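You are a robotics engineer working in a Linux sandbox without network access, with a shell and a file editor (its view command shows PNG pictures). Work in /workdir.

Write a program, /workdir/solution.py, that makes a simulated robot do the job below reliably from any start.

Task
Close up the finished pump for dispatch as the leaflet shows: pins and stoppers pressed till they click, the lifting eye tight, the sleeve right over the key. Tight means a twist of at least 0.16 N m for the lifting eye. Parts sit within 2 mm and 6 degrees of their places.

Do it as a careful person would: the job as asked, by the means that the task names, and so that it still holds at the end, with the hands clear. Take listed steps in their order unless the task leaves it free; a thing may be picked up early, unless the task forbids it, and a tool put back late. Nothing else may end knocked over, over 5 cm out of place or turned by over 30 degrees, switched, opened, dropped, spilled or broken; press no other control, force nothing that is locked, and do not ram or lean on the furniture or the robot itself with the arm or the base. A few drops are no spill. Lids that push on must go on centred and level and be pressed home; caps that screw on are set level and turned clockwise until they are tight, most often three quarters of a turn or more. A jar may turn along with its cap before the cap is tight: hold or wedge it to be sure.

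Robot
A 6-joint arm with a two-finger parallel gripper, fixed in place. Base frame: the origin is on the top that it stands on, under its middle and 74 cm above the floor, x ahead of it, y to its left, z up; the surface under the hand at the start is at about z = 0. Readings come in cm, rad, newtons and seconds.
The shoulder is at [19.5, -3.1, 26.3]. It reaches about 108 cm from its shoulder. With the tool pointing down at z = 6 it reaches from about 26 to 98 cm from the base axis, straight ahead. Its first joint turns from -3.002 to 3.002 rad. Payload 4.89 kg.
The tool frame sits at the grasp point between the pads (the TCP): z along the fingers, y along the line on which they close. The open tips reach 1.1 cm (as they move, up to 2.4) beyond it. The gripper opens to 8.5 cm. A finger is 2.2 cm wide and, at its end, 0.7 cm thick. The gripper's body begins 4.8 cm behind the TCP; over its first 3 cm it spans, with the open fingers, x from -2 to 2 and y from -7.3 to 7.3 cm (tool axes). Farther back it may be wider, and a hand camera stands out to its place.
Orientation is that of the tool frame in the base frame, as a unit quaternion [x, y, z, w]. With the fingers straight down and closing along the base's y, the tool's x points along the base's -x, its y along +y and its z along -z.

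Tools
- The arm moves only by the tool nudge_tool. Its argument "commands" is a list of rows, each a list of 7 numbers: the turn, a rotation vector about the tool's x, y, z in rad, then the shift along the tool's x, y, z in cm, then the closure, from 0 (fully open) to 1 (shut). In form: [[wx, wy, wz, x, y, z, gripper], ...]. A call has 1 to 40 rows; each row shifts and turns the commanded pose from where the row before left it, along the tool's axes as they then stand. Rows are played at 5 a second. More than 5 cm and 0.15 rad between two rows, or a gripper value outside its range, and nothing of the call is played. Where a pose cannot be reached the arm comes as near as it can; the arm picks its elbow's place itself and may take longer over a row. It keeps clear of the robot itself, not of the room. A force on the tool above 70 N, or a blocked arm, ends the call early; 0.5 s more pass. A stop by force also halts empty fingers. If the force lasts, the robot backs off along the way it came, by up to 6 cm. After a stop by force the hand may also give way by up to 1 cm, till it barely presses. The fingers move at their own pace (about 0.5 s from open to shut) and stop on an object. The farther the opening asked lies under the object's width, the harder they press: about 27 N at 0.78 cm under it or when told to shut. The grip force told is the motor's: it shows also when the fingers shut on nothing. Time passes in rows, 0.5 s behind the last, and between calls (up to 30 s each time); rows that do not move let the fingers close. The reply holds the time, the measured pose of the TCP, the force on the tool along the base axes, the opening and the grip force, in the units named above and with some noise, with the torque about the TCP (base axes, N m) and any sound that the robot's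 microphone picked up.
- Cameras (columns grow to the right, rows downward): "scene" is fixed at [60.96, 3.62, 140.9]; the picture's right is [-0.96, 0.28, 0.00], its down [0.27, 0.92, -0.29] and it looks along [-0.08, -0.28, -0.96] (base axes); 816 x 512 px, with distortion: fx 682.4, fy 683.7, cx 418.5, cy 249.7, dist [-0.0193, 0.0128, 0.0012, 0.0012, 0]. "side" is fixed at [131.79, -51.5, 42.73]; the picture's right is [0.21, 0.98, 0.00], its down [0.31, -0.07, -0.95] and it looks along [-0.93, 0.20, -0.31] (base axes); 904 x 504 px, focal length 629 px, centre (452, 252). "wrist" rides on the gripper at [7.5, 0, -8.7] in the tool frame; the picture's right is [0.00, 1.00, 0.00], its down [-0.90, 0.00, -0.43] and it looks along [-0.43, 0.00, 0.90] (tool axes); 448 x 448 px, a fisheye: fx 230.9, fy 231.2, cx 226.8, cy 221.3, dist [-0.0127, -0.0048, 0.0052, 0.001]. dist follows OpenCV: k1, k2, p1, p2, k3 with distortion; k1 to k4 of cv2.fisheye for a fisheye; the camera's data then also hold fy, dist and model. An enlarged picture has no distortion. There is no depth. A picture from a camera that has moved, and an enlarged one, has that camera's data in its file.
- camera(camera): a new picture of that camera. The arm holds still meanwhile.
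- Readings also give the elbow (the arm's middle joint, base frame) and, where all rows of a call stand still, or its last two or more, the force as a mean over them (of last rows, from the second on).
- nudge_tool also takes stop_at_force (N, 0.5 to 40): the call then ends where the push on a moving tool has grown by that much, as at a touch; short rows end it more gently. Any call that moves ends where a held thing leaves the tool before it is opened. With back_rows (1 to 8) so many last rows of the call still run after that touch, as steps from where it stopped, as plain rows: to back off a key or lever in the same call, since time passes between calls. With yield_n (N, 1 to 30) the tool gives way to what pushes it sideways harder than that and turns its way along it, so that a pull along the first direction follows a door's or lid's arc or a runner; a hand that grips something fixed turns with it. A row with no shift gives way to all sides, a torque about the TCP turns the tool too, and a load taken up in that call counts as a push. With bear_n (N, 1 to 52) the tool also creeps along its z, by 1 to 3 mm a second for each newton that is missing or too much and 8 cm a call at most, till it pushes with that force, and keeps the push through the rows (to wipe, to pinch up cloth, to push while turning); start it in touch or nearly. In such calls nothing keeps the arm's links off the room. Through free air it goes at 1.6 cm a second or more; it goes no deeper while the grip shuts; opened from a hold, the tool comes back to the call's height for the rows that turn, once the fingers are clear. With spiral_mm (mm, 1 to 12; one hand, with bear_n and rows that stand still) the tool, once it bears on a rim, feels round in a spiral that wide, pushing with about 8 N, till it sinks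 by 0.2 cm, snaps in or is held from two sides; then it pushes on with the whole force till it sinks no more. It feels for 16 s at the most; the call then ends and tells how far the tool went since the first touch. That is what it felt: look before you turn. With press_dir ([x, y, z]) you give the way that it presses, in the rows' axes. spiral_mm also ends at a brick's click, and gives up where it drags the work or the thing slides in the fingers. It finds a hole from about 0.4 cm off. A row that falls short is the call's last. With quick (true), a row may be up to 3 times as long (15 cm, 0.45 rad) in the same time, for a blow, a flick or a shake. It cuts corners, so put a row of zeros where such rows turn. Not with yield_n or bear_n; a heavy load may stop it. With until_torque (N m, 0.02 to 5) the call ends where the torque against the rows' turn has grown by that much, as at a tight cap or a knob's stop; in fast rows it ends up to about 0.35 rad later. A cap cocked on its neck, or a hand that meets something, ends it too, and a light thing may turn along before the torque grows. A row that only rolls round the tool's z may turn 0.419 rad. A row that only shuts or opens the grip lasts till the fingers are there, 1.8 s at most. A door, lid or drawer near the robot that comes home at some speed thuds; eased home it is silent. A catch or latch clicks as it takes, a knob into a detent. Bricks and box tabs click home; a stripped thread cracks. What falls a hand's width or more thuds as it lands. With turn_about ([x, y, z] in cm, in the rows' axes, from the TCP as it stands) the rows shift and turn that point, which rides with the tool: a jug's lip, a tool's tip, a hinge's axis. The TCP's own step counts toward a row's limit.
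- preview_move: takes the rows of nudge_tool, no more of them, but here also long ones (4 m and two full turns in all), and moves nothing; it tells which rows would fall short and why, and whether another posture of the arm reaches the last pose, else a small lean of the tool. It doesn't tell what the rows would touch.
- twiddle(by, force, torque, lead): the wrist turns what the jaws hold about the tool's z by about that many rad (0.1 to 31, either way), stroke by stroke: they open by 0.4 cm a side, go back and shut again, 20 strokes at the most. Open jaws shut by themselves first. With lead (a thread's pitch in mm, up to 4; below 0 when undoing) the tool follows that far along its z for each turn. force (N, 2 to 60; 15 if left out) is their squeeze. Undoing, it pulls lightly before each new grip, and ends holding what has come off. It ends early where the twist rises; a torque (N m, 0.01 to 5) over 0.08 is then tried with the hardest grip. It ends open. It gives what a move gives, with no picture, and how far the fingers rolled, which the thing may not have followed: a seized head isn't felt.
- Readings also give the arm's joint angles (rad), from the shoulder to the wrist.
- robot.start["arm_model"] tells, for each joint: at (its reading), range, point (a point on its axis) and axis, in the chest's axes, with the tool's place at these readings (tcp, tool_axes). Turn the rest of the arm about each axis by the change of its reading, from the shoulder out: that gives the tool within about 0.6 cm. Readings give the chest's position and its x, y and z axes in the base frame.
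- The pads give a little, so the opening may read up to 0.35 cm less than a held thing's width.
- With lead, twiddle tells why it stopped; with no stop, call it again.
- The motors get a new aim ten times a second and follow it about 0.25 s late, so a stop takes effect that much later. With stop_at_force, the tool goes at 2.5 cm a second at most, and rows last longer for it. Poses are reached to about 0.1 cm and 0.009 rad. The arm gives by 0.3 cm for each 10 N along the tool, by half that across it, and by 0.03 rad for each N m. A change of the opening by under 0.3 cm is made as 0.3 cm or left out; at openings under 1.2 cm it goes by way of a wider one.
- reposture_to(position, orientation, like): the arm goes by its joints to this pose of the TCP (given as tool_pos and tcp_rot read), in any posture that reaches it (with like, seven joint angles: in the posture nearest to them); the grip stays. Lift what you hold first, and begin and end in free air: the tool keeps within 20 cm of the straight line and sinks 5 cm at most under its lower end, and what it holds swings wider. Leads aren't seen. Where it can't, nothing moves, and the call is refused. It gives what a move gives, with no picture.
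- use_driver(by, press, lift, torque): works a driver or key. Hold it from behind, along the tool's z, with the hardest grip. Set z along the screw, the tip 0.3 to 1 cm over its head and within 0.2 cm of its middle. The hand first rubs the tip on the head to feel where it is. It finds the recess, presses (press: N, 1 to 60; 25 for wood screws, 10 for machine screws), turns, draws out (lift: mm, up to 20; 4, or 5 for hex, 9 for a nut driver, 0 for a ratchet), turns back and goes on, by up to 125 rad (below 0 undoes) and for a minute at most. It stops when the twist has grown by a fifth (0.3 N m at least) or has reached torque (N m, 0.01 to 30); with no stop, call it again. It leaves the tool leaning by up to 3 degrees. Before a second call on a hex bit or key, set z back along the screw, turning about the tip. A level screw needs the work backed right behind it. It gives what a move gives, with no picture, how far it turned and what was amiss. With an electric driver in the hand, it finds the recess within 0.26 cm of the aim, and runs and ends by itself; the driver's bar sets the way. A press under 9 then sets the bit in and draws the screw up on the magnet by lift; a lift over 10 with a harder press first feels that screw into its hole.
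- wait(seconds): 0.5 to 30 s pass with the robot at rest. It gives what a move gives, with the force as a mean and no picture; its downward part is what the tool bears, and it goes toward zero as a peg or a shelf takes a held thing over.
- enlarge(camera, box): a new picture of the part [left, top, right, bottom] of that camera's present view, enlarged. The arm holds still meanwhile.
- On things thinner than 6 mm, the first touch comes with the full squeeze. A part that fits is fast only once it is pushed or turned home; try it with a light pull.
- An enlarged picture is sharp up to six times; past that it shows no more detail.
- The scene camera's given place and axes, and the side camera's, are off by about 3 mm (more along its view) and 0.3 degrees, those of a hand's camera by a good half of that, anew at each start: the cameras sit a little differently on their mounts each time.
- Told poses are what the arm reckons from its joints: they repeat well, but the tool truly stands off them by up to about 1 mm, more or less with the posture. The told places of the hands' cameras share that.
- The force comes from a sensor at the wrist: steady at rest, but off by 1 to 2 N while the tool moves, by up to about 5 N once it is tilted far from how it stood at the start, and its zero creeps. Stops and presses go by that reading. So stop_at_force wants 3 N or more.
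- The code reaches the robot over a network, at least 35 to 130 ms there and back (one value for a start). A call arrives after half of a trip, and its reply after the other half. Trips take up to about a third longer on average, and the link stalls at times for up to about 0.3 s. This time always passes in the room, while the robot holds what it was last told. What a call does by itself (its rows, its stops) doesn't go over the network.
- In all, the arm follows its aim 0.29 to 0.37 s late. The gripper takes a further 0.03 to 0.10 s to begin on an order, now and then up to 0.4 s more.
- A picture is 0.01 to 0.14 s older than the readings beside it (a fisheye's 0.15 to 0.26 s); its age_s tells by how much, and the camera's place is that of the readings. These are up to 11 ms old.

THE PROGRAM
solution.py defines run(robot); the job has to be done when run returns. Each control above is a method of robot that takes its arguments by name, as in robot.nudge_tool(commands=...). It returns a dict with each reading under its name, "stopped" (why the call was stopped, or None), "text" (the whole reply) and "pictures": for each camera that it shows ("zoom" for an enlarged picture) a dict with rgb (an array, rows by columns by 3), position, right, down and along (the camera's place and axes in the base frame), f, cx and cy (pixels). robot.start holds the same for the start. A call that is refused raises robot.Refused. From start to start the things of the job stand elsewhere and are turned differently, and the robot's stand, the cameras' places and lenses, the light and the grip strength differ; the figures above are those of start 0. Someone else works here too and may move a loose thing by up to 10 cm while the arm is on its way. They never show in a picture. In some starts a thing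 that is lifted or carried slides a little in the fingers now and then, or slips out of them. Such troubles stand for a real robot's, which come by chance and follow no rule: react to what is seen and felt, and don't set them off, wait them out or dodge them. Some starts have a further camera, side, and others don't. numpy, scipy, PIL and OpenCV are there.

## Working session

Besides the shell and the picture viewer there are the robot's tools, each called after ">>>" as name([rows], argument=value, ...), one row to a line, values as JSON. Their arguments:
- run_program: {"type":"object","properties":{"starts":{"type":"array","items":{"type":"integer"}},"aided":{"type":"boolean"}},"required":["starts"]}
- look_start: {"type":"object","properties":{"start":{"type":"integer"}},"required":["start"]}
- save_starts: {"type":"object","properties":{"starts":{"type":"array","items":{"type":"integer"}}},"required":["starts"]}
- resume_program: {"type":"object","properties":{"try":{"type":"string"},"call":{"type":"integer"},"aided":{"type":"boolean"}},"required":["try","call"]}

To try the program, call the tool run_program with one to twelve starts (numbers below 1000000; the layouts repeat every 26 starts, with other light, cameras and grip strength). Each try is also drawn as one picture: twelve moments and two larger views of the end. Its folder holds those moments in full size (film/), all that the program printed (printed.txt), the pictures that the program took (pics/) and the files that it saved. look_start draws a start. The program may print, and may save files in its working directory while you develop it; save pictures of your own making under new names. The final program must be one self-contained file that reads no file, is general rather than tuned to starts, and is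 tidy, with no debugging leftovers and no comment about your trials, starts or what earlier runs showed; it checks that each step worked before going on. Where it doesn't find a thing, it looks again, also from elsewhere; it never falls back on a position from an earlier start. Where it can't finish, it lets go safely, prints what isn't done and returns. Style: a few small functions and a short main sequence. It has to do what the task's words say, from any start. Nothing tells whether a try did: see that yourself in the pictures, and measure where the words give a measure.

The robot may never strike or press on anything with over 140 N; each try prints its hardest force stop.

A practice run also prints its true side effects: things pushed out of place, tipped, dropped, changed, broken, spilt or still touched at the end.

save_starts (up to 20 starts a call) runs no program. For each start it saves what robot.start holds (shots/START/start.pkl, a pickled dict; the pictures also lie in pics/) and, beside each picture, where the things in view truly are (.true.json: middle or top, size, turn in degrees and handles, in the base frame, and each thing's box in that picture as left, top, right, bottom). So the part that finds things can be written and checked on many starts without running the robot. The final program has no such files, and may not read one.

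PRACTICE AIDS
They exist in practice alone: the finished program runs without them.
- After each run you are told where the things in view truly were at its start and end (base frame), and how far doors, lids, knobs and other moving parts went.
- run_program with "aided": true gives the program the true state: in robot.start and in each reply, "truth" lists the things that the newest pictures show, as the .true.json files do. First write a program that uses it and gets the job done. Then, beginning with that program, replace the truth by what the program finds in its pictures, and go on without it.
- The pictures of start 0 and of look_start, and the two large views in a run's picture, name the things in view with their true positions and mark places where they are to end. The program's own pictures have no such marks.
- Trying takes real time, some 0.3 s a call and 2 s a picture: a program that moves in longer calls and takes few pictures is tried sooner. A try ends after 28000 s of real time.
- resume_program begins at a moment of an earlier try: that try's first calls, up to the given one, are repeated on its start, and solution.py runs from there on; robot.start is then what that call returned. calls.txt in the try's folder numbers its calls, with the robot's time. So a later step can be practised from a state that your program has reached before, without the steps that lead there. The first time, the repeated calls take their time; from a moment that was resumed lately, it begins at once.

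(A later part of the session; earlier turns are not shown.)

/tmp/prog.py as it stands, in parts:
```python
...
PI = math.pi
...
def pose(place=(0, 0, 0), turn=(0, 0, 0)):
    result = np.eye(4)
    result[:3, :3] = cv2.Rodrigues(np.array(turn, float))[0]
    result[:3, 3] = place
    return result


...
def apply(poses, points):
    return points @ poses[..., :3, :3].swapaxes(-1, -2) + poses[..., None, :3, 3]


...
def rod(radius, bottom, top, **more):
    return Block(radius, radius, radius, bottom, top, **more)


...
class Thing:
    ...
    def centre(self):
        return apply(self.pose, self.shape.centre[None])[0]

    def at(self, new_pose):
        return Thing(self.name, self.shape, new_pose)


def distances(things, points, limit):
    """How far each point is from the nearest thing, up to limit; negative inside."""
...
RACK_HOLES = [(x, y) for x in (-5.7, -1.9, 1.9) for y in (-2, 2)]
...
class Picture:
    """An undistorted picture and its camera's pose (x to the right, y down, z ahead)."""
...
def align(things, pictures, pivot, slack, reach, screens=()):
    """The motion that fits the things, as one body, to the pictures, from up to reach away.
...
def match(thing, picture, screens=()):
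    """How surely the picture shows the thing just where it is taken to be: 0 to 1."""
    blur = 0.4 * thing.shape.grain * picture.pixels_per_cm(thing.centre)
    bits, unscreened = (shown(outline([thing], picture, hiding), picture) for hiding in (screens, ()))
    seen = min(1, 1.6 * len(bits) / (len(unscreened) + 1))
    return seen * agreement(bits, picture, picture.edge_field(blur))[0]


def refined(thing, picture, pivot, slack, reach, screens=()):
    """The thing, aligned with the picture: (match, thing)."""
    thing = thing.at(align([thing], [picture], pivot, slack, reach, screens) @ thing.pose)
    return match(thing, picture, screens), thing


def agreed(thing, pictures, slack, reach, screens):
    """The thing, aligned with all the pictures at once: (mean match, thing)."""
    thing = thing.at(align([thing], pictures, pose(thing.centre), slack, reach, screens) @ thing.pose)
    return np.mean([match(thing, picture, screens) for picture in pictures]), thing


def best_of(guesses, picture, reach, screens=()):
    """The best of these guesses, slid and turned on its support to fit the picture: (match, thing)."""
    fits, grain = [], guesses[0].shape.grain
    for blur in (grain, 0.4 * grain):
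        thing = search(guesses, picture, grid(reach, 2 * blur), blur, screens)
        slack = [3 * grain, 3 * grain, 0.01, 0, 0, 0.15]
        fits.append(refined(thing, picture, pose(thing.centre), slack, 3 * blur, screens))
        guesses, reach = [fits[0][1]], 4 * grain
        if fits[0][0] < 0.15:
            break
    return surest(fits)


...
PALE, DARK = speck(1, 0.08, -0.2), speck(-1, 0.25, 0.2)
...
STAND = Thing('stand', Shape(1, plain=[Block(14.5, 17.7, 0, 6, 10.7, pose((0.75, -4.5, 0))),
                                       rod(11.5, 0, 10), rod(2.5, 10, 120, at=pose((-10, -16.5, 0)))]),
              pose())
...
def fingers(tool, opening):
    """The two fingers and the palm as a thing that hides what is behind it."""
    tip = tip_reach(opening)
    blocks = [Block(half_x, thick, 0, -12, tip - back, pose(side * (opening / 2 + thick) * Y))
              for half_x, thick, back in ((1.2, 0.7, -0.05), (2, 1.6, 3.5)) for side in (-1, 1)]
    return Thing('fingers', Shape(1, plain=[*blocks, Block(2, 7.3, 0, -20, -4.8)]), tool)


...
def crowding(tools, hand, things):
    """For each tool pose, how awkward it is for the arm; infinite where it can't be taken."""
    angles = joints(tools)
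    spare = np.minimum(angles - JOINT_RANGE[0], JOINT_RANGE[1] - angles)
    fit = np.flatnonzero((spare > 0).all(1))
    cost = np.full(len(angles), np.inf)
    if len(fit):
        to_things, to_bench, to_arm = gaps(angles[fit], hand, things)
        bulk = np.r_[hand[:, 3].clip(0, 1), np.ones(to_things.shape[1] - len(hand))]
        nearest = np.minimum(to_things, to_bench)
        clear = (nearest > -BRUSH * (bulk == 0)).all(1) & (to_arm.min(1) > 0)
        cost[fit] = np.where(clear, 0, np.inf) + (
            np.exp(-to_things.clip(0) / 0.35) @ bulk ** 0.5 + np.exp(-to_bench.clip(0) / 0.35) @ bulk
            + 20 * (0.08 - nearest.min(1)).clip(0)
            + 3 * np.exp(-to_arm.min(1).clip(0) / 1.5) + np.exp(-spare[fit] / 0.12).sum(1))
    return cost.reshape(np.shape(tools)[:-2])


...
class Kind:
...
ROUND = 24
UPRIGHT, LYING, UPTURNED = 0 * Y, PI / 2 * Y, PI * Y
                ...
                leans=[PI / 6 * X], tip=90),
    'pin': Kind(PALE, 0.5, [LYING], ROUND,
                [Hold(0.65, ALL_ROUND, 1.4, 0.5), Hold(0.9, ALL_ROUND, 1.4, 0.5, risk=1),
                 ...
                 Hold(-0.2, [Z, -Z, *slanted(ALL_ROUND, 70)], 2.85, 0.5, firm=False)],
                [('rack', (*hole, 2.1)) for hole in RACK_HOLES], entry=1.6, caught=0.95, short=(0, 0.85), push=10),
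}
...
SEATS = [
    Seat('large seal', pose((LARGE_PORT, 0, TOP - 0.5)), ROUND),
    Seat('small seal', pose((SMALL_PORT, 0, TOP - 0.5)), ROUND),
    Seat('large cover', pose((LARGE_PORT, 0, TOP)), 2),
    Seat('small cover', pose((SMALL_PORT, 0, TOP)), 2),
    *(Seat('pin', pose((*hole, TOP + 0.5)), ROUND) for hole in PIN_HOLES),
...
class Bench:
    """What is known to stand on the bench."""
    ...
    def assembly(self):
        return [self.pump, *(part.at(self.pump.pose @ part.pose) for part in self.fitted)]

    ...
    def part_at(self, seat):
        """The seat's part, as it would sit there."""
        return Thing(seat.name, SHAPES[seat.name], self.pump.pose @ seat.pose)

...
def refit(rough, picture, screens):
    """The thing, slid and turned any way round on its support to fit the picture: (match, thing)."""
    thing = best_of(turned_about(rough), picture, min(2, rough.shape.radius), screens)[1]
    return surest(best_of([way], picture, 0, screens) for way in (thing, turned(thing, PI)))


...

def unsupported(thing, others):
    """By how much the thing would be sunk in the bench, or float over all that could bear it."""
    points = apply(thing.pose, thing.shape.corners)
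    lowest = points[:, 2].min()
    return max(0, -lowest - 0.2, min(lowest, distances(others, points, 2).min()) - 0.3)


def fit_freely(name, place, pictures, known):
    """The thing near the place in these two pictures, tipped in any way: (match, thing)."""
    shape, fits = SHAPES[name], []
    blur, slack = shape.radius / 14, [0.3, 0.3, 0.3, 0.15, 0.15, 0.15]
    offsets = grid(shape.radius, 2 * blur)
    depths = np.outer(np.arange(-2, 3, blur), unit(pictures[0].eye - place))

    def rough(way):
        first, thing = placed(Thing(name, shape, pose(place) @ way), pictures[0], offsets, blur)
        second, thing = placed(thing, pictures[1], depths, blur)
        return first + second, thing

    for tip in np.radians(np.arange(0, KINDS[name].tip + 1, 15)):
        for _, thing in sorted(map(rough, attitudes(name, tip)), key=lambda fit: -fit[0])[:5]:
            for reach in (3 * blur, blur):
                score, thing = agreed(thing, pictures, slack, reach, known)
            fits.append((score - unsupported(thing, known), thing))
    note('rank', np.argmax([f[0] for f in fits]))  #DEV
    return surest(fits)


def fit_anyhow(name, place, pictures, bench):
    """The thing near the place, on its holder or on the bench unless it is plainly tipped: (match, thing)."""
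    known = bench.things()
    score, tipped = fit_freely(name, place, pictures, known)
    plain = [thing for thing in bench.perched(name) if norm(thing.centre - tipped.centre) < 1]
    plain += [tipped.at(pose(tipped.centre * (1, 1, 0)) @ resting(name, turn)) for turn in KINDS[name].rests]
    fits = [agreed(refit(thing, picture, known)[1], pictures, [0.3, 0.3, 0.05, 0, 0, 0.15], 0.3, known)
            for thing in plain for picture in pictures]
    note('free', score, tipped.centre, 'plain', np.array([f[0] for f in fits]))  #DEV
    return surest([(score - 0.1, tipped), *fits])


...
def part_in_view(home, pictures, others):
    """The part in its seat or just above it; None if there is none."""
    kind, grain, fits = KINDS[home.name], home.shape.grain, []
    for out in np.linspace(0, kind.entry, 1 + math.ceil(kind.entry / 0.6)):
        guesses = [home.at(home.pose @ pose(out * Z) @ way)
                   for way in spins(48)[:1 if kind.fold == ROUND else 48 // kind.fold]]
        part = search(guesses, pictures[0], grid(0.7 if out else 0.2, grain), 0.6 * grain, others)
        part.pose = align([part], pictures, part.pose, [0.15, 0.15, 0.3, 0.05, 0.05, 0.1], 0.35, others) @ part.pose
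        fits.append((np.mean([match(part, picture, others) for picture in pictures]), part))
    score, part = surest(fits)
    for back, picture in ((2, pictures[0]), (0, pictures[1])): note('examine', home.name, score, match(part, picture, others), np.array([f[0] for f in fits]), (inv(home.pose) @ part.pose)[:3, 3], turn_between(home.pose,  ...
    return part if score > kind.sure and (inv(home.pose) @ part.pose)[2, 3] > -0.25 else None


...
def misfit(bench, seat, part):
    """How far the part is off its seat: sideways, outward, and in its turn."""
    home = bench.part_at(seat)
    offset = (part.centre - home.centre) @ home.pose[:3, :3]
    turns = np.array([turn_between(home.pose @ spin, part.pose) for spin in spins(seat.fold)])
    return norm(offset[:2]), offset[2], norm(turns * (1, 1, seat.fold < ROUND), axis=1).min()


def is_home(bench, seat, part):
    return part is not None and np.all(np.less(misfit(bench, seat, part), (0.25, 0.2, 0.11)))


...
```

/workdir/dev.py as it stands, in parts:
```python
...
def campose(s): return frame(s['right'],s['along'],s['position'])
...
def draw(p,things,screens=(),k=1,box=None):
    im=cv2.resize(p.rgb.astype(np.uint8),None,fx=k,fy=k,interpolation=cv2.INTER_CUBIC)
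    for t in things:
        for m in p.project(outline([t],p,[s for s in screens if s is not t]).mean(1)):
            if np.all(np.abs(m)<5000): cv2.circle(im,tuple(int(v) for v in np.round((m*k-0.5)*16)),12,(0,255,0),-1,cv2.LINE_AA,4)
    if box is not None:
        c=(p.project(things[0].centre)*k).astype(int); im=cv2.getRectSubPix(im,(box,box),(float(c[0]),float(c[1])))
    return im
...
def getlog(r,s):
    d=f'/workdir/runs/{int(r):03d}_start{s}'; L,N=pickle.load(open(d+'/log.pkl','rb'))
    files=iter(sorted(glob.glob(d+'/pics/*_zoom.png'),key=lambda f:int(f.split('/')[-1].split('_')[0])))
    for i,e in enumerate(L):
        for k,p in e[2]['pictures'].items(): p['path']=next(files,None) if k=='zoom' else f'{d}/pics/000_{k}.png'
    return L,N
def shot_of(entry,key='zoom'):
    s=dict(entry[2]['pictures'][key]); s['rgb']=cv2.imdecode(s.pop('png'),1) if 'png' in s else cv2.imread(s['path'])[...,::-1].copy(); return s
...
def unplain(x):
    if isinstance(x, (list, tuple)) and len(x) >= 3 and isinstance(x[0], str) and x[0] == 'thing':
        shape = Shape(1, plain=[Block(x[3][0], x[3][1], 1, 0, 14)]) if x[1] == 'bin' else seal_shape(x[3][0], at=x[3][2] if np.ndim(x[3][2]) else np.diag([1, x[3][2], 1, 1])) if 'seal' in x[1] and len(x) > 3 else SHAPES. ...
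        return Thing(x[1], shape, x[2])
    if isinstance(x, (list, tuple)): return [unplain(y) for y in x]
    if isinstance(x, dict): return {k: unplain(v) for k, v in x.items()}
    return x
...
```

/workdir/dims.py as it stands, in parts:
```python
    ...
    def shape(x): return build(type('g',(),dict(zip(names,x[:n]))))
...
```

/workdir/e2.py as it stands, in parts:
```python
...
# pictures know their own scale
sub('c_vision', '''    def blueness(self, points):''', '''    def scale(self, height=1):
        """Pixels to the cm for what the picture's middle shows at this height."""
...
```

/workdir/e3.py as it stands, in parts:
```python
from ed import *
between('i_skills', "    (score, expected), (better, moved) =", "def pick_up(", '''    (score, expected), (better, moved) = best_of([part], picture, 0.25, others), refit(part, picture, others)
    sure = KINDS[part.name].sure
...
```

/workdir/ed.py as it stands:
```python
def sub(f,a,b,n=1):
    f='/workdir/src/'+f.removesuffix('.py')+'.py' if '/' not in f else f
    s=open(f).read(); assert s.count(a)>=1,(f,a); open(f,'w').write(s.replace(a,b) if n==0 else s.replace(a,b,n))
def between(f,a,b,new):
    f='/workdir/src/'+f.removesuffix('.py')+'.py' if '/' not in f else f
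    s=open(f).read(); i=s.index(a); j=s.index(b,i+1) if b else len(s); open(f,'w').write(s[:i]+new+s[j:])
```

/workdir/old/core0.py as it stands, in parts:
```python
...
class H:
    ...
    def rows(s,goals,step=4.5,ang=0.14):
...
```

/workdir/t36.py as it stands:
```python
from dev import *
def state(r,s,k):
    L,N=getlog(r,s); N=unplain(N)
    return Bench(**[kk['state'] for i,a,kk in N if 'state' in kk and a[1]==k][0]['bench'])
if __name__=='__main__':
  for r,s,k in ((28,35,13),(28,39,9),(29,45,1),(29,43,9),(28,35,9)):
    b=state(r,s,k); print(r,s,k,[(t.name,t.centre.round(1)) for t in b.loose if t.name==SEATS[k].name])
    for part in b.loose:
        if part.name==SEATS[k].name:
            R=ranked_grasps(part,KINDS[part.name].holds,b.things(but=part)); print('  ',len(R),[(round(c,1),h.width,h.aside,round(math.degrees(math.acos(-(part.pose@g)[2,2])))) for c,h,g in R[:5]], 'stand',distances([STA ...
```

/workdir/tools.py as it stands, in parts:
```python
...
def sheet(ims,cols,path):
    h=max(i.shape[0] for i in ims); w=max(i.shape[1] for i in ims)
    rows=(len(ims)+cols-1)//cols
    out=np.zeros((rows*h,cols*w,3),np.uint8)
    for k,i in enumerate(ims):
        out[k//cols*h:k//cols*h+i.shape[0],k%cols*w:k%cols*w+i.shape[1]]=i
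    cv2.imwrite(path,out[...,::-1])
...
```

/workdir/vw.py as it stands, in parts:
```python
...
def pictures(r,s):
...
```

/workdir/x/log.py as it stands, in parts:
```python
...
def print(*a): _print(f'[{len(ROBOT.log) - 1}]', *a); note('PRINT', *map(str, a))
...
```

```bash
cd /workdir && export OPENBLAS_NUM_THREADS=1 && cat > /tmp/e.py <<'EOF'
from ed import *
# arm links near things
sub('d_body', "rod(2.5, 10, 120,", "rod(3, 10, 120,")
sub('d_body', """            + 20 * (0.08 - nearest.min(1)).clip(0)
""", """            + 20 * (0.08 - nearest.min(1)).clip(0) + 4 * (1.2 - to_things[:, len(hand):].min(1)).clip(0)
""")
# two views may disagree a little
between('c_vision', "def agreed(", "\n\ndef best_of", '''def agreed(thing, pictures, pivot, slack, reach, screens):
    """The thing, aligned with all the pictures at once: (mean match, thing).

    Each picture may show it a little off, since the arm is not exactly where it reckons to be.
    """
    thing = thing.at(align([thing], pictures, pivot, slack, reach, screens) @ thing.pose)
    fits = [refined(thing, picture, pivot, [0.06, 0.06, 0.06, 0, 0, 0], 0.2, screens) for picture in pictures]
    return np.mean([score for score, _ in fits]), thing
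''')
sub('h_find', """            for reach in (3 * blur, blur):
                score, thing = agreed(thing, pictures, slack, reach, known)
""", """            thing.pose = align([thing], pictures, pose(thing.centre), slack, 3 * blur, known) @ thing.pose
            score, thing = agreed(thing, pictures, pose(thing.centre), slack, blur, known)
""")
sub('h_find', """    fits = [agreed(refit(thing, picture, known)[1], pictures, [0.3, 0.3, 0.05, 0, 0, 0.15], 0.3, known)
            for thing in plain for picture in pictures]
""", """    plain = [refit(thing, picture, known)[1] for thing in plain for picture in pictures]
    fits = [agreed(thing, pictures, pose(thing.centre), [0.3, 0.3, 0.05, 0, 0, 0.15], 0.3, known) for thing in plain]
""")
sub('i_skills', """        part.pose = align([part], pictures, part.pose, [0.15, 0.15, 0.3, 0.05, 0.05, 0.1], 0.35, others) @ part.pose
        fits.append((np.mean([match(part, picture, others) for picture in pictures]), part))
""", """        fits.append(agreed(part, pictures, part.pose, [0.15, 0.15, 0.3, 0.05, 0.05, 0.1], 0.35, others))
""")
between('h_find', "def unsupported(", "\n\ndef fit_freely", '''def unsupported(thing, others):
    """By how much the thing would be sunk in the bench or in another, or float over all that could bear it."""
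    points = apply(thing.pose, thing.shape.corners)
    lowest, solids = points[:, 2].min(), [other for other in others if other.name != 'rack']
    return max(0, -lowest - 0.2, -distances(solids, points, 0).min() - 0.3,
               min(lowest, distances(others, points, 2).min()) - 0.3)
''')
sub('f_parts', "'pin': Kind(PALE, 0.5, [LYING], ROUND,", "'pin': Kind(PALE, 0.5, [LYING, UPTURNED], ROUND,")
sub('f_parts', """for hole in RACK_HOLES], entry=1.6, caught=0.95, short=(0, 0.85), push=10),""", """for hole in RACK_HOLES], entry=1.6, caught=0.95, short=(0, 0.85), push=10,
                leans=[2 * PI / 3 * Y]),""")
sub('i_skills', """    return part is not None and np.all(np.less(misfit(bench, seat, part), (0.25, 0.2, 0.11)))
""", """    limits = (0.25, 0.35 if seat.name == 'pin' else 0.2, 0.11)        # a pin's depth is felt better than seen
    return part is not None and np.all(np.less(misfit(bench, seat, part), limits))
""")
EOF
python /tmp/e.py; cat > t39.py <<'EOF'
"""re-scores the logged two-view fits"""
from dev import *
from vw import pictures
from t36 import state
import sys
def bench_at(r,s,call):
    L,N=getlog(r,s); N=unplain(N)
    st=[k['state'] for i,a,k in N if 'state' in k and i<=call]
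    return (Bench(**st[-1]['bench']), [a[1] for i,a,k in N if 'state' in k and i<=call][-1]) if st else (None,None)
def pairs(r,s,tag):
    P=[(i,a,k,p) for i,a,k,p in pictures(r,s) if a[0]==tag]
    return [(P[j][0],P[j][1],P[j][2],[P[j][3],P[j+1][3]]) for j in range(0,len(P)-1,2)]
if __name__=='__main__':
  r,s,tag,name=int(sys.argv[1]),int(sys.argv[2]),sys.argv[3],sys.argv[4]; lim=int(sys.argv[5]) if len(sys.argv)>5 else 99
  for i,a,k,ps in [x for x in pairs(r,s,tag) if x[1][1]==name][:lim]:
    b,seat=bench_at(r,s,i+2)
    if b is None: continue
    t=time.time()
    if tag=='examine':
        seat=seat if SEATS[seat].name==name else seat-1
        home=b.part_at(SEATS[seat]); out=[]
        def note(*x,**kk): out.append(x)
        globals()['note']=note; import dev; dev.note=note
        part=part_in_view(home,ps,[x for x in b.assembly() if norm(x.centre-home.centre)>0.5]); print(i,'old',round(a[2],2),a[5],'new',round(out[0][2],2),out[0][5],out[0][6],'%.0fs'%(time.time()-t))
    else:
        b.loose=[x for x in b.loose if x.name!=name]
        sc,th=fit_anyhow(name,k['lead'],ps,b); print(i,'old',round(a[2],2),a[3].round(2),'new',round(sc,2),th.centre.round(2),th.pose[:3,2].round(2),'%.0fs'%(time.time()-t))
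EOF
(python t39.py 31 83 examine eye 7; python t39.py 31 83 locate eye 16) > /tmp/o1 2>&1 & (python t39.py 31 89 locate pin 24; python t39.py 31 88 examine eye 6) > /tmp/o2 2>&1; wait; cat /tmp/o1 /tmp/o2
```

```text
397 old 0.32 [0.032 0.071 1.253] new 0.3 [0.047 0.107 1.219] [-0.012  0.032  1.425] 1s
401 old 0.36 [-0.545 -0.33   0.359] new 0.37 [-0.546 -0.331  0.358] [-0.006  0.009  2.349] 1s
433 old 0.32 [ 0.008 -0.09   1.01 ] new 0.34 [ 0.004 -0.092  1.008] [-0.003  0.047  2.362] 1s
532 old 0.31 [ 0.001 -0.088  1.   ] new 0.33 [ 0.007 -0.084  1.003] [0.001 0.047 2.354] 1s
550 old 0.3 [-0.009 -0.093  1.   ] new 0.32 [-0.02  -0.098  1.003] [-0.004  0.038  2.364] 1s
569 old 0.32 [ 0.028 -0.076  1.01 ] new 0.33 [ 0.033 -0.071  1.015] [-0.004  0.029  2.361] 1s
593 old 0.34 [-0.542 -0.325  0.334] new 0.35 [-0.543 -0.322  0.34 ] [ 0.008 -0.004  1.576] 1s
378 old 0.61 [60.87  9.69  0.96] new 0.64 [60.87  9.69  0.96] [ 0.98 -0.01 -0.21] 21s
412 old 0.13 [55.89 -4.76 13.34] new 0.07 [54.07 -6.6  15.03] [-0.73 -0.6  -0.33] 22s
416 old 0.26 [60.85 -1.02 14.5 ] new 0.14 [57.04 -3.47 15.1 ] [ 0.34  0.3  -0.89] 21s
420 old 0.49 [68.87 -6.7  12.63] new 0.15 [69.34 -6.29 14.63] [-0.96 -0.26 -0.04] 20s
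444 old 0.41 [68.45 -6.12 15.29] new 0.14 [69.33 -6.25 14.89] [-0.9  -0.33 -0.29] 20s
448 old 0.22 [ 67.2  -19.21   2.04] new 0.15 [ 67.71 -18.61   0.94] [-0.97 -0.12 -0.21] 19s
452 old 0.25 [ 66.69 -18.02   3.37] new 0.17 [ 66.69 -18.02   3.37] [-0.61  0.35  0.71] 20s
511 old 0.21 [68.22 18.53  2.19] new 0.18 [69.16 19.47  0.95] [-0.95  0.22 -0.21] 19s
515 old 0.21 [61.31 21.79  0.96] new 0.17 [61.4  21.67  0.95] [-0.94  0.27 -0.21] 20s
519 old 0.16 [45.6  25.52  3.62] new 0.01 [46.33 26.3   0.96] [-0.71 -0.67 -0.21] 19s
525 old 0.46 [68.59 -2.98 12.73] new 0.18 [68.5  -2.   14.93] [-0.55 -0.79 -0.29] 20s
543 old 0.48 [68.58 -3.06 12.62] new 0.16 [68.76 -1.84 15.27] [-0.32 -0.87 -0.37] 21s
561 old 0.42 [69.04 -2.28 12.54] new 0.15 [68.86 -2.33 15.55] [-0.06 -0.02  1.  ] 21s
565 old 0.47 [68.11 -6.27 12.69] new 0.1 [68.69 -5.86 14.81] [-0.03 -0.98 -0.18] 19s
580 old 0.44 [68.83 -6.99 12.57] new 0.0 [67.7  -1.09  0.95] [-0.92 -0.33 -0.21] 21s
604 old 0.37 [68.36 -5.86 14.65] new 0.15 [68.69 -6.59 15.14] [ 0.33  0.68 -0.66] 20s
215 old 0.54 [ 15.13 -44.28   0.68] new 0.55 [ 15.13 -44.28   0.68] [-0.03 -1.    0.  ] 7s
257 old 0.56 [ 15.16 -44.23   0.67] new 0.7 [ 15.16 -44.23   0.67] [-0.86  0.5   0.  ] 7s
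291 old 0.49 [ 15.25 -43.93   0.61] new 0.64 [ 15.33 -43.87   0.69] [-0.86  0.51  0.  ] 7s
295 old 0.62 [  9.05 -34.19   0.7 ] new 0.73 [  9.06 -34.19   0.7 ] [0.71 0.7  0.  ] 7s
299 old 0.04 [ 12.46 -52.59   2.5 ] new 0.14 [ 12.23 -52.77   0.7 ] [0.78 0.63 0.  ] 7s
319 old 0.58 [ 15.26 -43.87   0.52] new 0.71 [ 15.28 -43.86   0.68] [-0.86  0.5   0.  ] 7s
343 old 0.62 [  9.09 -34.2    0.7 ] new 0.71 [  9.09 -34.2    0.7 ] [0.71 0.7  0.  ] 7s
362 old 0.7 [  2.71 -51.58   0.63] new 0.71 [  2.71 -51.58   0.63] [0.52 0.85 0.  ] 7s
431 old 0.45 [ 15.15 -44.26   0.64] new 0.63 [ 15.15 -44.26   0.64] [ 0.51 -0.86  0.  ] 7s
435 old 0.08 [ 12.13 -54.57   6.  ] new 0.09 [ 10.93 -54.57   1.4 ] [-0. -0. -1.] 5s
439 old 0.04 [  3.52 -44.2    0.7 ] new 0.03 [  3.52 -44.2    0.7 ] [-0.26 -0.97  0.  ] 7s
457 old 0.62 [ 15.09 -44.23   0.68] new 0.61 [ 15.08 -44.23   0.67] [ 0.55 -0.84  0.  ] 7s
475 old 0.37 [ 15.93 -44.31   0.48] new 0.6 [ 15.98 -44.13   0.72] [-0.02 -1.    0.  ] 7s
479 old 0.1 [ 12.9  -54.5    6.25] new 0.09 [ 10.86 -54.65   1.4 ] [ 0. -0. -1.] 5s
483 old 0.36 [ 25.92 -45.59  13.5 ] new 0.14 [ 24.99 -43.29  12.28] [-0.66 -0.6   0.44] 7s
501 old 0.48 [ 15.97 -44.23   0.63] new 0.61 [ 15.96 -44.25   0.66] [-0.03 -1.    0.  ] 7s
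505 old 0.17 [ 13.03 -55.52   8.02] new 0.16 [ 12.01 -54.87   8.07] [0.61 0.71 0.35] 5s
509 old 0.09 [ 12.59 -51.61   4.93] new 0.09 [ 12.59 -51.61   4.93] [ 0.64  0.77 -0.09] 7s
541 old 0.62 [ 20.77 -51.24   1.31] new 0.72 [ 20.75 -51.24   1.37] [-0.  0. -1.] 8s
558 old 0.5 [ 20.8  -51.26   1.27] new 0.76 [ 20.78 -51.15   1.39] [ 0. -0. -1.] 8s
575 old 0.55 [ 20.81 -51.2    1.24] new 0.75 [ 20.8  -51.13   1.38] [-0.  0. -1.] 8s
592 old 0.67 [ 20.77 -51.23   1.3 ] new 0.77 [ 20.76 -51.22   1.34] [ 0.  0. -1.] 8s
609 old 0.52 [ 20.79 -51.25   1.29] new 0.75 [ 20.75 -51.27   1.39] [ 0. -0. -1.] 8s
626 old 0.49 [ 20.76 -51.24   1.22] new 0.76 [ 20.78 -51.14   1.39] [ 0.  0. -1.] 8s
437 old 0.05 [ 0.11  -0.711  0.422] new 0.04 [-0.073 -0.024  0.002] [-0.008 -0.052  1.374] 1s
456 old 0.1 [-0.05  -0.552  0.355] new 0.1 [-0.05  -0.556  0.357] [ 0.033 -0.035  2.305] 1s
470 old 0.08 [-0.088 -0.592  0.422] new 0.07 [ 0.183  0.055 -0.055] [0.01  0.029 2.565] 1s
484 old 0.2 [ 0.273  0.161 -0.144] new 0.19 [ 0.273  0.161 -0.144] [-0.002  0.035  2.57 ] 1s
498 old 0.06 [ 0.163  0.044 -0.047] new 0.06 [ 0.163  0.044 -0.047] [0.011 0.027 2.564] 1s
512 old 0.11 [ 0.216  0.104 -0.061] new 0.11 [ 0.216  0.104 -0.061] [0.013 0.042 2.564] 1s
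```

```bash
cd /workdir && export OPENBLAS_NUM_THREADS=1 && cat > t40.py <<'EOF'
from t39 import *
ims=[]
for i,a,k,ps in [x for x in pairs(31,83,'examine') if x[1][1]=='eye'][:3]:
    b,seat=bench_at(31,83,i+2); home=b.part_at(SEATS[12]); oth=b.assembly(); fits=[]
    for yaw in np.arange(0,PI,0.13):
      for out in (0.9,1.1):
        th=home.at(home.pose@pose(out*Z,yaw*Z)); fits.append(agreed(th,ps,th.pose,[0.15,0.15,0.15,0.15,0.15,0.1],0.35,oth))
    fits.sort(key=lambda f:-f[0])
    for sc,th in fits[:3]: print(i,round(sc,2),(inv(home.pose)@th.pose)[:3,3],(inv(home.pose)@th.pose)[:3,2],(inv(home.pose)@th.pose)[:3,0],[round(match(th,p,oth),2) for p in ps])
    for p in ps: ims.append(draw(p,[fits[0][1],*oth],[fits[0][1],*oth],k=560/min(p.size))[:560,:560])
sheet(ims,3,'v/a.png')
EOF
python t40.py
```

```text
397 0.29 [-0.034 -0.119  1.02 ] [0.007 0.111 0.994] [-0.239  0.965 -0.106] [np.float64(0.09), np.float64(0.52)]
397 0.28 [-0.03  -0.105  1.02 ] [0.009 0.089 0.996] [-0.598  0.799 -0.066] [np.float64(0.09), np.float64(0.5)]
397 0.26 [ 0.023 -0.073  1.067] [0.002 0.07  0.998] [-0.64   0.767 -0.053] [np.float64(-0.0), np.float64(0.47)]
401 0.37 [0.05  0.101 1.167] [0.016 0.064 0.998] [-0.128  0.99  -0.061] [np.float64(0.13), np.float64(0.57)]
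401 0.36 [ 0.059 -0.04   1.192] [0.074 0.09  0.993] [-0.62   0.784 -0.025] [np.float64(0.42), np.float64(0.18)]
401 0.33 [-0.036 -0.127  1.019] [0.009 0.129 0.992] [-0.109  0.986 -0.127] [np.float64(0.61), np.float64(0.03)]
433 0.6 [ 0.055 -0.085  1.108] [0.004 0.117 0.993] [-0.141  0.983 -0.115] [np.float64(0.62), np.float64(0.59)]
433 0.6 [ 0.055 -0.089  1.115] [0.006 0.126 0.992] [-0.145  0.982 -0.124] [np.float64(0.63), np.float64(0.57)]
433 0.59 [ 0.051 -0.097  1.12 ] [0.008 0.141 0.99 ] [-0.1    0.985 -0.14 ] [np.float64(0.63), np.float64(0.55)]
```

View /workdir/v/a.png

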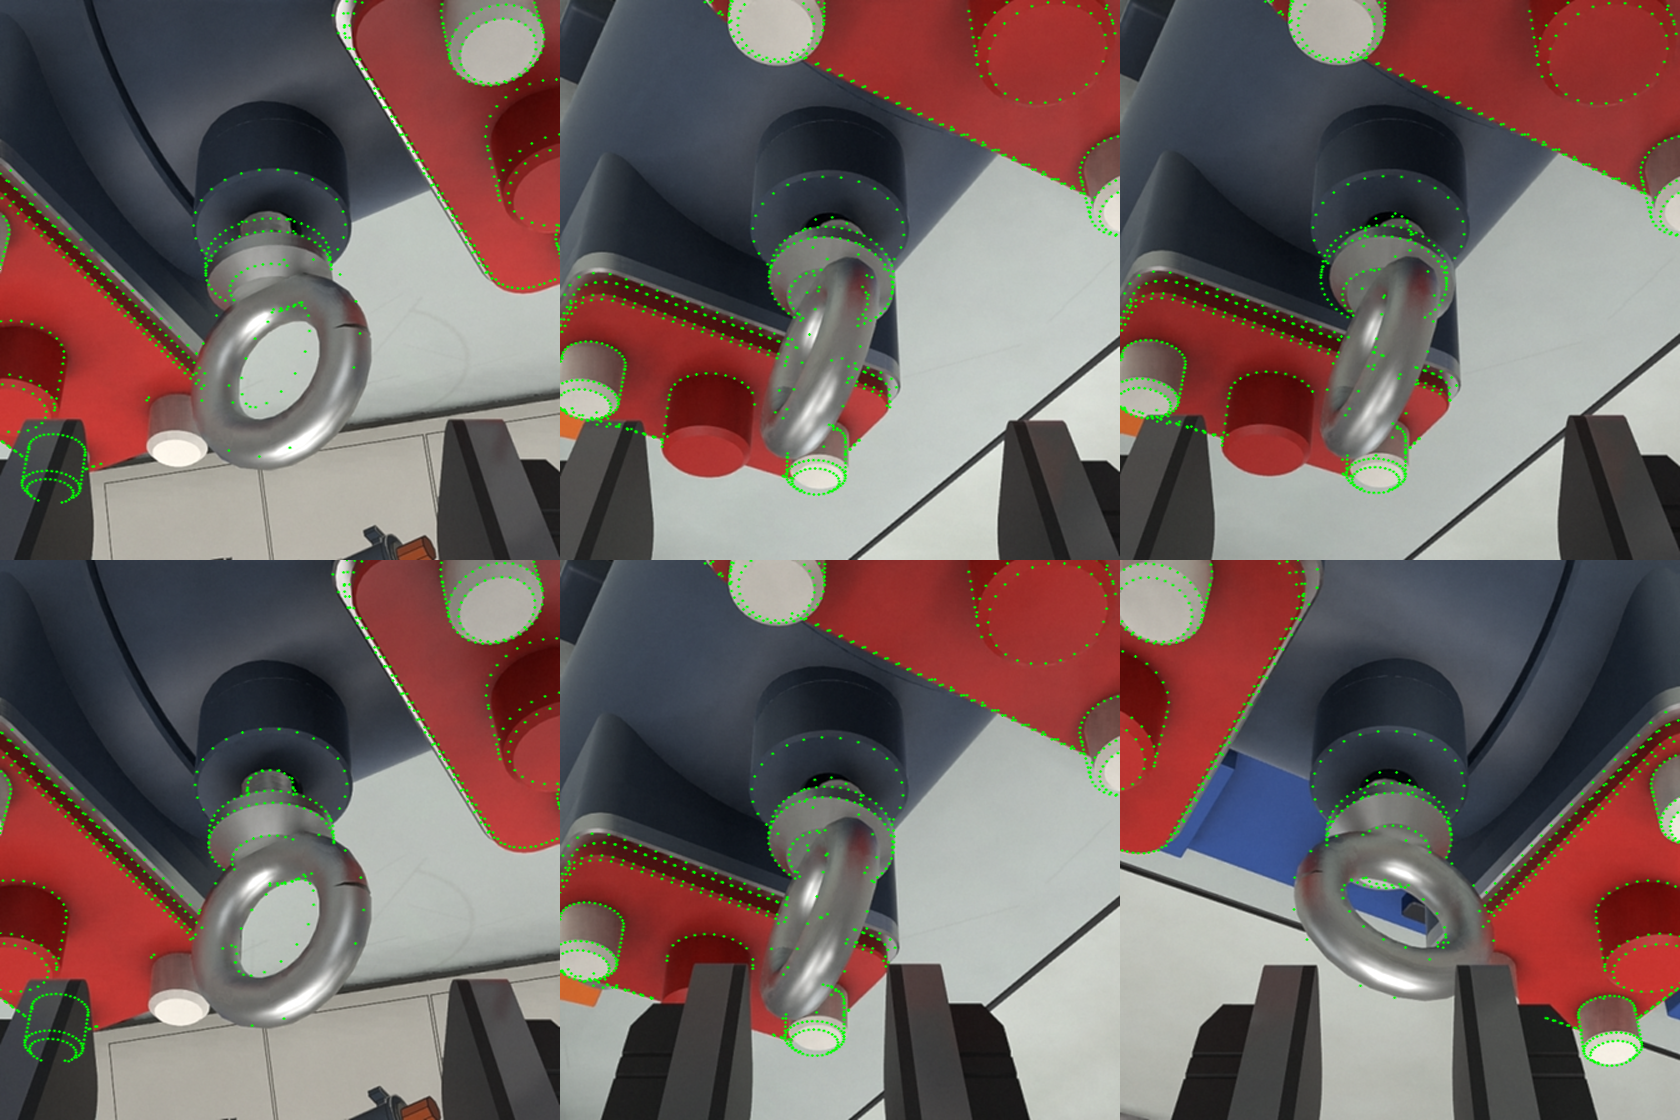

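```bash
cd /workdir && for f in runs/0{27,28,29,30,31}_start*/notes.txt; do awk -v f=$f '/STATE 12/{on=1} /STATE 13/{on=0} on&&/PLAN/{p=$0} on&&/\] in /{print substr(f,6,11), $0, substr(p,index(p,"width"))} on&&/hand eye/{h=$0}' $f; done | cut -c1-150
```

```text
027_start27 [767] in [-0.07 -0.01  1.16] 0.8 [ 4.4 -0.8 -2.2] True 2 17.9 width 3.8 tilts [30. 72.]
027_start27 [767] in [-0.07 -0.01  1.16] 0.8 [ 4.4 -0.8 -2.2] True 2 17.9 width 3.8 tilts [30. 72.]
027_start27 [772] in [0.03 0.02 1.17] 0.8 [ 4.5 -0.7 -2.3] True 2 17.2 width 3.8 tilts [30. 72.]
027_start27 [772] in [0.03 0.02 1.17] 0.8 [ 4.5 -0.7 -2.3] True 2 17.2 width 3.8 tilts [30. 72.]
027_start27 [778] in [0.01 0.01 1.16] 0.8 [ 4.4 -0.1 -1.7] True 2 17.3 width 3.8 tilts [30. 72.]
027_start27 [778] in [0.01 0.01 1.16] 0.8 [ 4.4 -0.1 -1.7] True 2 17.3 width 3.8 tilts [30. 72.]
028_start34 [378] in [-0.04 -0.01  0.95] 0.8 [-2.9 -0.9  3. ] True False 34.1 width 3.8 tilts [45. 57.]
028_start34 [378] in [-0.04 -0.01  0.95] 0.8 [-2.9 -0.9  3. ] True False 34.1 width 3.8 tilts [45. 57.]
028_start35 [467] in [-0.05  0.05  0.95] 0.8 [-0.5 -2.   1.2] True False 27.7 width 3.8 tilts [53. 49.]
028_start35 [467] in [-0.05  0.05  0.95] 0.8 [-0.5 -2.   1.2] True False 27.7 width 3.8 tilts [53. 49.]
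028_start39 [480] in [-0.02  0.01  0.95] 0.8 [ 2.1  1.8 -0.2] True False 25.6 width 3.8 tilts [38. 64.]
028_start39 [480] in [-0.02  0.01  0.95] 0.8 [ 2.1  1.8 -0.2] True False 25.6 width 3.8 tilts [38. 64.]
029_start42 [387] in [ 0.   -0.    0.91] 0.8 [ 2.1 -3.7  1.6] True False 31.0 width 3.8 tilts [45. 57.]
029_start42 [387] in [ 0.   -0.    0.91] 0.8 [ 2.1 -3.7  1.6] True False 31.0 width 3.8 tilts [45. 57.]
029_start43 [481] in [-0.05 -0.01  0.94] 0.8 [ 0.5 -0.9  1.7] True False 32.4 width 3.8 tilts [53. 49.]
029_start43 [481] in [-0.05 -0.01  0.94] 0.8 [ 0.5 -0.9  1.7] True False 32.4 width 3.8 tilts [53. 49.]
029_start44 [645] in [-0.03 -0.05  0.95] 0.8 [-2.3 -0.2 -0.3] True False 33.2 width 3.8 tilts [45. 57.]
029_start44 [645] in [-0.03 -0.05  0.95] 0.8 [-2.3 -0.2 -0.3] True False 33.2 width 3.8 tilts [45. 57.]
029_start45 [547] in [-0.04 -0.01  0.93] 0.8 [ 3.3 -0.3 -3.7] True False 28.3 width 3.8 tilts [53. 49.]
029_start45 [547] in [-0.04 -0.01  0.93] 0.8 [ 3.3 -0.3 -3.7] True False 28.3 width 3.8 tilts [53. 49.]
029_start47 [465] in [0.04 0.   1.06] 0.8 [1.4 1.4 2.4] True False 30.8 width 3.8 tilts [38. 38.]
029_start47 [465] in [0.04 0.   1.06] 0.8 [1.4 1.4 2.4] True False 30.8 width 3.8 tilts [38. 38.]
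030_start48 [410] in [-0.12 -0.    0.95] 0.8 [-1.  -1.2  3.3] False False 31.9 width 3.8 tilts [53. 49.]
030_start48 [410] in [-0.12 -0.    0.95] 0.8 [-1.  -1.2  3.3] False False 31.9 width 3.8 tilts [53. 49.]
030_start49 [506] in [-0.07  0.03  1.02] 0.8 [ 1.4 -5.1 -0.8] True False 42.5 width 3.8 tilts [15. 87.]
030_start49 [506] in [-0.07  0.03  1.02] 0.8 [ 1.4 -5.1 -0.8] True False 42.5 width 3.8 tilts [15. 87.]
030_start50 [369] in [-0.05 -0.01  0.93] 0.8 [-0.2  1.  -0.6] True False 25.3 width 3.8 tilts [45. 57.]
030_start50 [369] in [-0.05 -0.01  0.93] 0.8 [-0.2  1.  -0.6] True False 25.3 width 3.8 tilts [45. 57.]
030_start51 [488] in [-0.02 -0.02  0.99] 0.8 [ 1.7  1.5 -1.7] True False 33.8 width 3.8 tilts [38. 64.]
030_start51 [488] in [-0.02 -0.02  0.99] 0.8 [ 1.7  1.5 -1.7] True False 33.8 width 3.8 tilts [38. 64.]
030_start64 [350] in [-0.   -0.    1.11] 0.8 [-1.9 -1.8 -0.1] True False 40.4 width 3.8 tilts [30. 30.]
030_start64 [350] in [-0.   -0.    1.11] 0.8 [-1.9 -1.8 -0.1] True False 40.4 width 3.8 tilts [30. 30.]
030_start66 [462] in [-0.06 -0.    0.95] 0.8 [ 0.7  0.  -1.4] True False 32.3 width 3.8 tilts [53. 49.]
030_start66 [462] in [-0.06 -0.    0.95] 0.8 [ 0.7  0.  -1.4] True False 32.3 width 3.8 tilts [53. 49.]
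030_start67 [410] in [-0.06  0.02  0.95] 0.8 [ 0.8 -0.7 -2.7] True False 42.0 width 3.8 tilts [53. 49.]
030_start67 [410] in [-0.06  0.02  0.95] 0.8 [ 0.8 -0.7 -2.7] True False 42.0 width 3.8 tilts [53. 49.]
030_start72 [421] in [-0.02 -0.02  0.92] 0.8 [-2.9 -3.9  0.5] True False 31.9 width 3.8 tilts [38. 64.]
030_start72 [421] in [-0.02 -0.02  0.92] 0.8 [-2.9 -3.9  0.5] True False 31.9 width 3.8 tilts [38. 64.]
031_start78 [490] in [0.01 0.09 0.81] 0.8 [ 1.3 -2.4  1.6] True False 37.4 width 3.8 tilts [45. 57.]
031_start78 [490] in [0.01 0.09 0.81] 0.8 [ 1.3 -2.4  1.6] True False 37.4 width 3.8 tilts [45. 57.]
031_start79 [496] in [0.03 0.02 0.91] 0.8 [-1.2 -0.4 -1.3] False False 33.0 width 3.8 tilts [30. 72.]
031_start79 [496] in [0.03 0.02 0.91] 0.8 [-1.2 -0.4 -1.3] False False 33.0 width 3.8 tilts [30. 72.]
031_start80 [472] in [-0.01 -0.07  0.94] 0.8 [-3.3 -0.1  0.7] True False 22.7 width 3.8 tilts [38. 64.]
031_start80 [472] in [-0.01 -0.07  0.94] 0.8 [-3.3 -0.1  0.7] True False 22.7 width 3.8 tilts [38. 64.]
031_start81 [373] in [-0.05  0.01  0.92] 0.8 [ 0.1 -3.5 -2. ] True False 27.2 width 3.8 tilts [45. 57.]
031_start81 [373] in [-0.05  0.01  0.92] 0.8 [ 0.1 -3.5 -2. ] True False 27.2 width 3.8 tilts [45. 57.]
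031_start82 [620] in [-0.03 -0.01  0.93] 0.8 [-1.7  2.4 -0.4] True False 27.3 width 3.8 tilts [30. 72.]
031_start82 [620] in [-0.03 -0.01  0.93] 0.8 [-1.7  2.4 -0.4] True False 27.3 width 3.8 tilts [30. 72.]
031_start83 [393] in [ 0.06 -0.04  1.13] 0.8 [ 0.7 -1.6  0.6] True False 28.0 width 3.8 tilts [53. 49.]
031_start83 [393] in [ 0.06 -0.04  1.13] 0.8 [ 0.7 -1.6  0.6] True False 28.0 width 3.8 tilts [53. 49.]
031_start83 [1088] in [-0.03  0.05  0.91] 0.8 [ 1.4 -0.4 -3.5] True False 27.4 width 3.8 tilts [15. 87.]
031_start83 [1088] in [-0.03  0.05  0.91] 0.8 [ 1.4 -0.4 -3.5] True False 27.4 width 3.8 tilts [15. 87.]
031_start84 [388] in [-0.14  0.01  0.98] 0.8 [-1.7 -5.1 -1.7] True False 34.5 width 3.8 tilts [53. 49.]
031_start84 [388] in [-0.14  0.01  0.98] 0.8 [-1.7 -5.1 -1.7] True False 34.5 width 3.8 tilts [53. 49.]
031_start85 [346] in [-0.04 -0.02  1.03] 0.8 [-0.5  0.9  0.4] True False 34.8 width 0.88 tilts [0. 0.]
031_start85 [346] in [-0.04 -0.02  1.03] 0.8 [-0.5  0.9  0.4] True False 34.8 width 0.88 tilts [0. 0.]
031_start86 [352] in [-0.03  0.02  1.06] 0.8 [-0.3 -1.6  2.7] True False 22.3 width 3.8 tilts [53. 49.]
031_start86 [352] in [-0.03  0.02  1.06] 0.8 [-0.3 -1.6  2.7] True False 22.3 width 3.8 tilts [53. 49.]
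031_start87 [421] in [-0.08  0.03  0.95] 0.8 [ 2.   0.5 -1.2] True False 39.5 width 3.8 tilts [15. 87.]
031_start87 [421] in [-0.08  0.03  0.95] 0.8 [ 2.   0.5 -1.2] True False 39.5 width 3.8 tilts [15. 87.]
```

```bash
cd /workdir && export OPENBLAS_NUM_THREADS=1 && cat > t41.py <<'EOF'
from dev import *
import dev
from multiprocessing import Pool
def job(rs):
    r,s=rs; L,N=getlog(r,s); N=unplain(N); rows=[]; b=None; ex=[]
    for i,a,k in N:
        if 'state' in k: b=Bench(**k['state']['bench']); seat=SEATS[a[1]]; M=k['state']['arm']['mount_error']
        if a[0]=='examine' and 'seal' not in a[1]:
            j=[j for j in range(i,0,-1) if L[j][0]=='enlarge'][k['back']//2]; sh=shot_of(L[j])
            ex.append(Picture(sh,campose(sh)@M,[fingers(k['screens'],k['w'])]))
            if len(ex)==2:
                ps,ex=ex,[]
                if a[2]<0.28 or (a[1]=='pin' and i%2): continue
                home=b.part_at(seat); raw=[p.pose.copy() for p in ps]; oth=b.assembly(); row=[]
                for reach,sl in ((0.3,0.1),(0,0),(0.15,0.1),(0.3,0.04)):
                    for p,T in zip(ps,raw):
                        p.pose=T
                        if reach: p.pose=inv(align(oth,[p],pose(home.centre),[sl,sl,sl,0.002,0.002,0.005],reach,[home]))@T
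                    th=k['thing']
                    for _ in range(2): th=th.at(align([th],ps,th.pose,[0.15,0.15,0.3,0.08,0.08,0.1],0.35,oth)@th.pose)
                    off=(inv(home.pose)@th.pose)[:3,3]; row.append((np.mean([match(th,p,oth) for p in ps]),norm(off[:2]),abs(off[2]-(0.9 if off[2]>0.6 else 0))))
                rows.append((s,i,a[1],np.array(row)))
    return rows
runs=[(31,s) for s in (78,80,82,83,84,86,88,89)]
with Pool(2) as P: R=sum(P.map(job,runs,1),[])
pickle.dump(R,open('/tmp/t41.pkl','wb'))
for name in sorted({x[2] for x in R}):
    A=np.array([x[3] for x in R if x[2]==name]); print(name,len(A)); print('  score mean',A[:,:,0].mean(0),'min',A[:,:,0].min(0)); print('  side rms',(A[:,:,1]**2).mean(0)**.5,'max',A[:,:,1].max(0)); print('  z rms',(A[:,:,2]**2).mean(0)**.5,'max',A[:,:,2].max(0))
for x in R:
    if x[0]==83 and x[2]=='eye': print(x[1],x[3][:,0])
EOF
timeout 570 python t41.py
```

```text
eye 22
  score mean [0.487 0.494 0.489 0.499] min [0.286 0.317 0.3   0.29 ]
  side rms [0.258 0.251 0.262 0.247] max [0.743 0.683 0.767 0.682]
  z rms [0.184 0.211 0.183 0.198] max [0.426 0.404 0.427 0.381]
key 7
  score mean [0.725 0.727 0.713 0.722] min [0.423 0.442 0.359 0.371]
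  side rms [0.228 0.152 0.176 0.189] max [0.59  0.378 0.439 0.475]
  z rms [0.101 0.1   0.074 0.072] max [0.217 0.146 0.112 0.117]
large cover 8
  score mean [0.918 0.916 0.918 0.917] min [0.894 0.887 0.895 0.893]
  side rms [0.048 0.049 0.046 0.047] max [0.064 0.07  0.052 0.063]
  z rms [0.027 0.033 0.017 0.015] max [0.067 0.066 0.031 0.033]
pin 31
  score mean [0.816 0.808 0.825 0.811] min [0.65  0.661 0.646 0.637]
  side rms [0.049 0.042 0.044 0.038] max [0.113 0.114 0.113 0.088]
  z rms [0.063 0.05  0.038 0.046] max [0.174 0.103 0.124 0.13 ]
sleeve 6
  score mean [0.82  0.814 0.818 0.811] min [0.744 0.74  0.744 0.743]
  side rms [0.063 0.068 0.063 0.06 ] max [0.107 0.135 0.109 0.121]
  z rms [0.059 0.054 0.06  0.053] max [0.088 0.078 0.088 0.096]
small cover 8
  score mean [0.896 0.895 0.896 0.895] min [0.849 0.844 0.849 0.847]
  side rms [0.042 0.056 0.042 0.05 ] max [0.054 0.076 0.055 0.078]
  z rms [0.022 0.058 0.022 0.041] max [0.039 0.079 0.039 0.066]
stopper 14
  score mean [0.873 0.877 0.875 0.879] min [0.834 0.826 0.836 0.838]
  side rms [0.039 0.039 0.041 0.039] max [0.073 0.061 0.087 0.062]
  z rms [0.069 0.092 0.073 0.064] max [0.155 0.141 0.152 0.126]
399 [0.419 0.454 0.397 0.496]
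403 [0.293 0.354 0.312 0.35 ]
435 [0.304 0.357 0.3   0.333]
534 [0.315 0.371 0.331 0.362]
552 [0.315 0.317 0.323 0.29 ]
571 [0.286 0.324 0.3   0.332]
595 [0.363 0.341 0.359 0.352]
696 [0.365 0.341 0.414 0.373]
804 [0.364 0.356 0.363 0.366]
828 [0.341 0.351 0.333 0.345]
1094 [0.518 0.596 0.525 0.6  ]
1175 [0.627 0.603 0.597 0.621]
```

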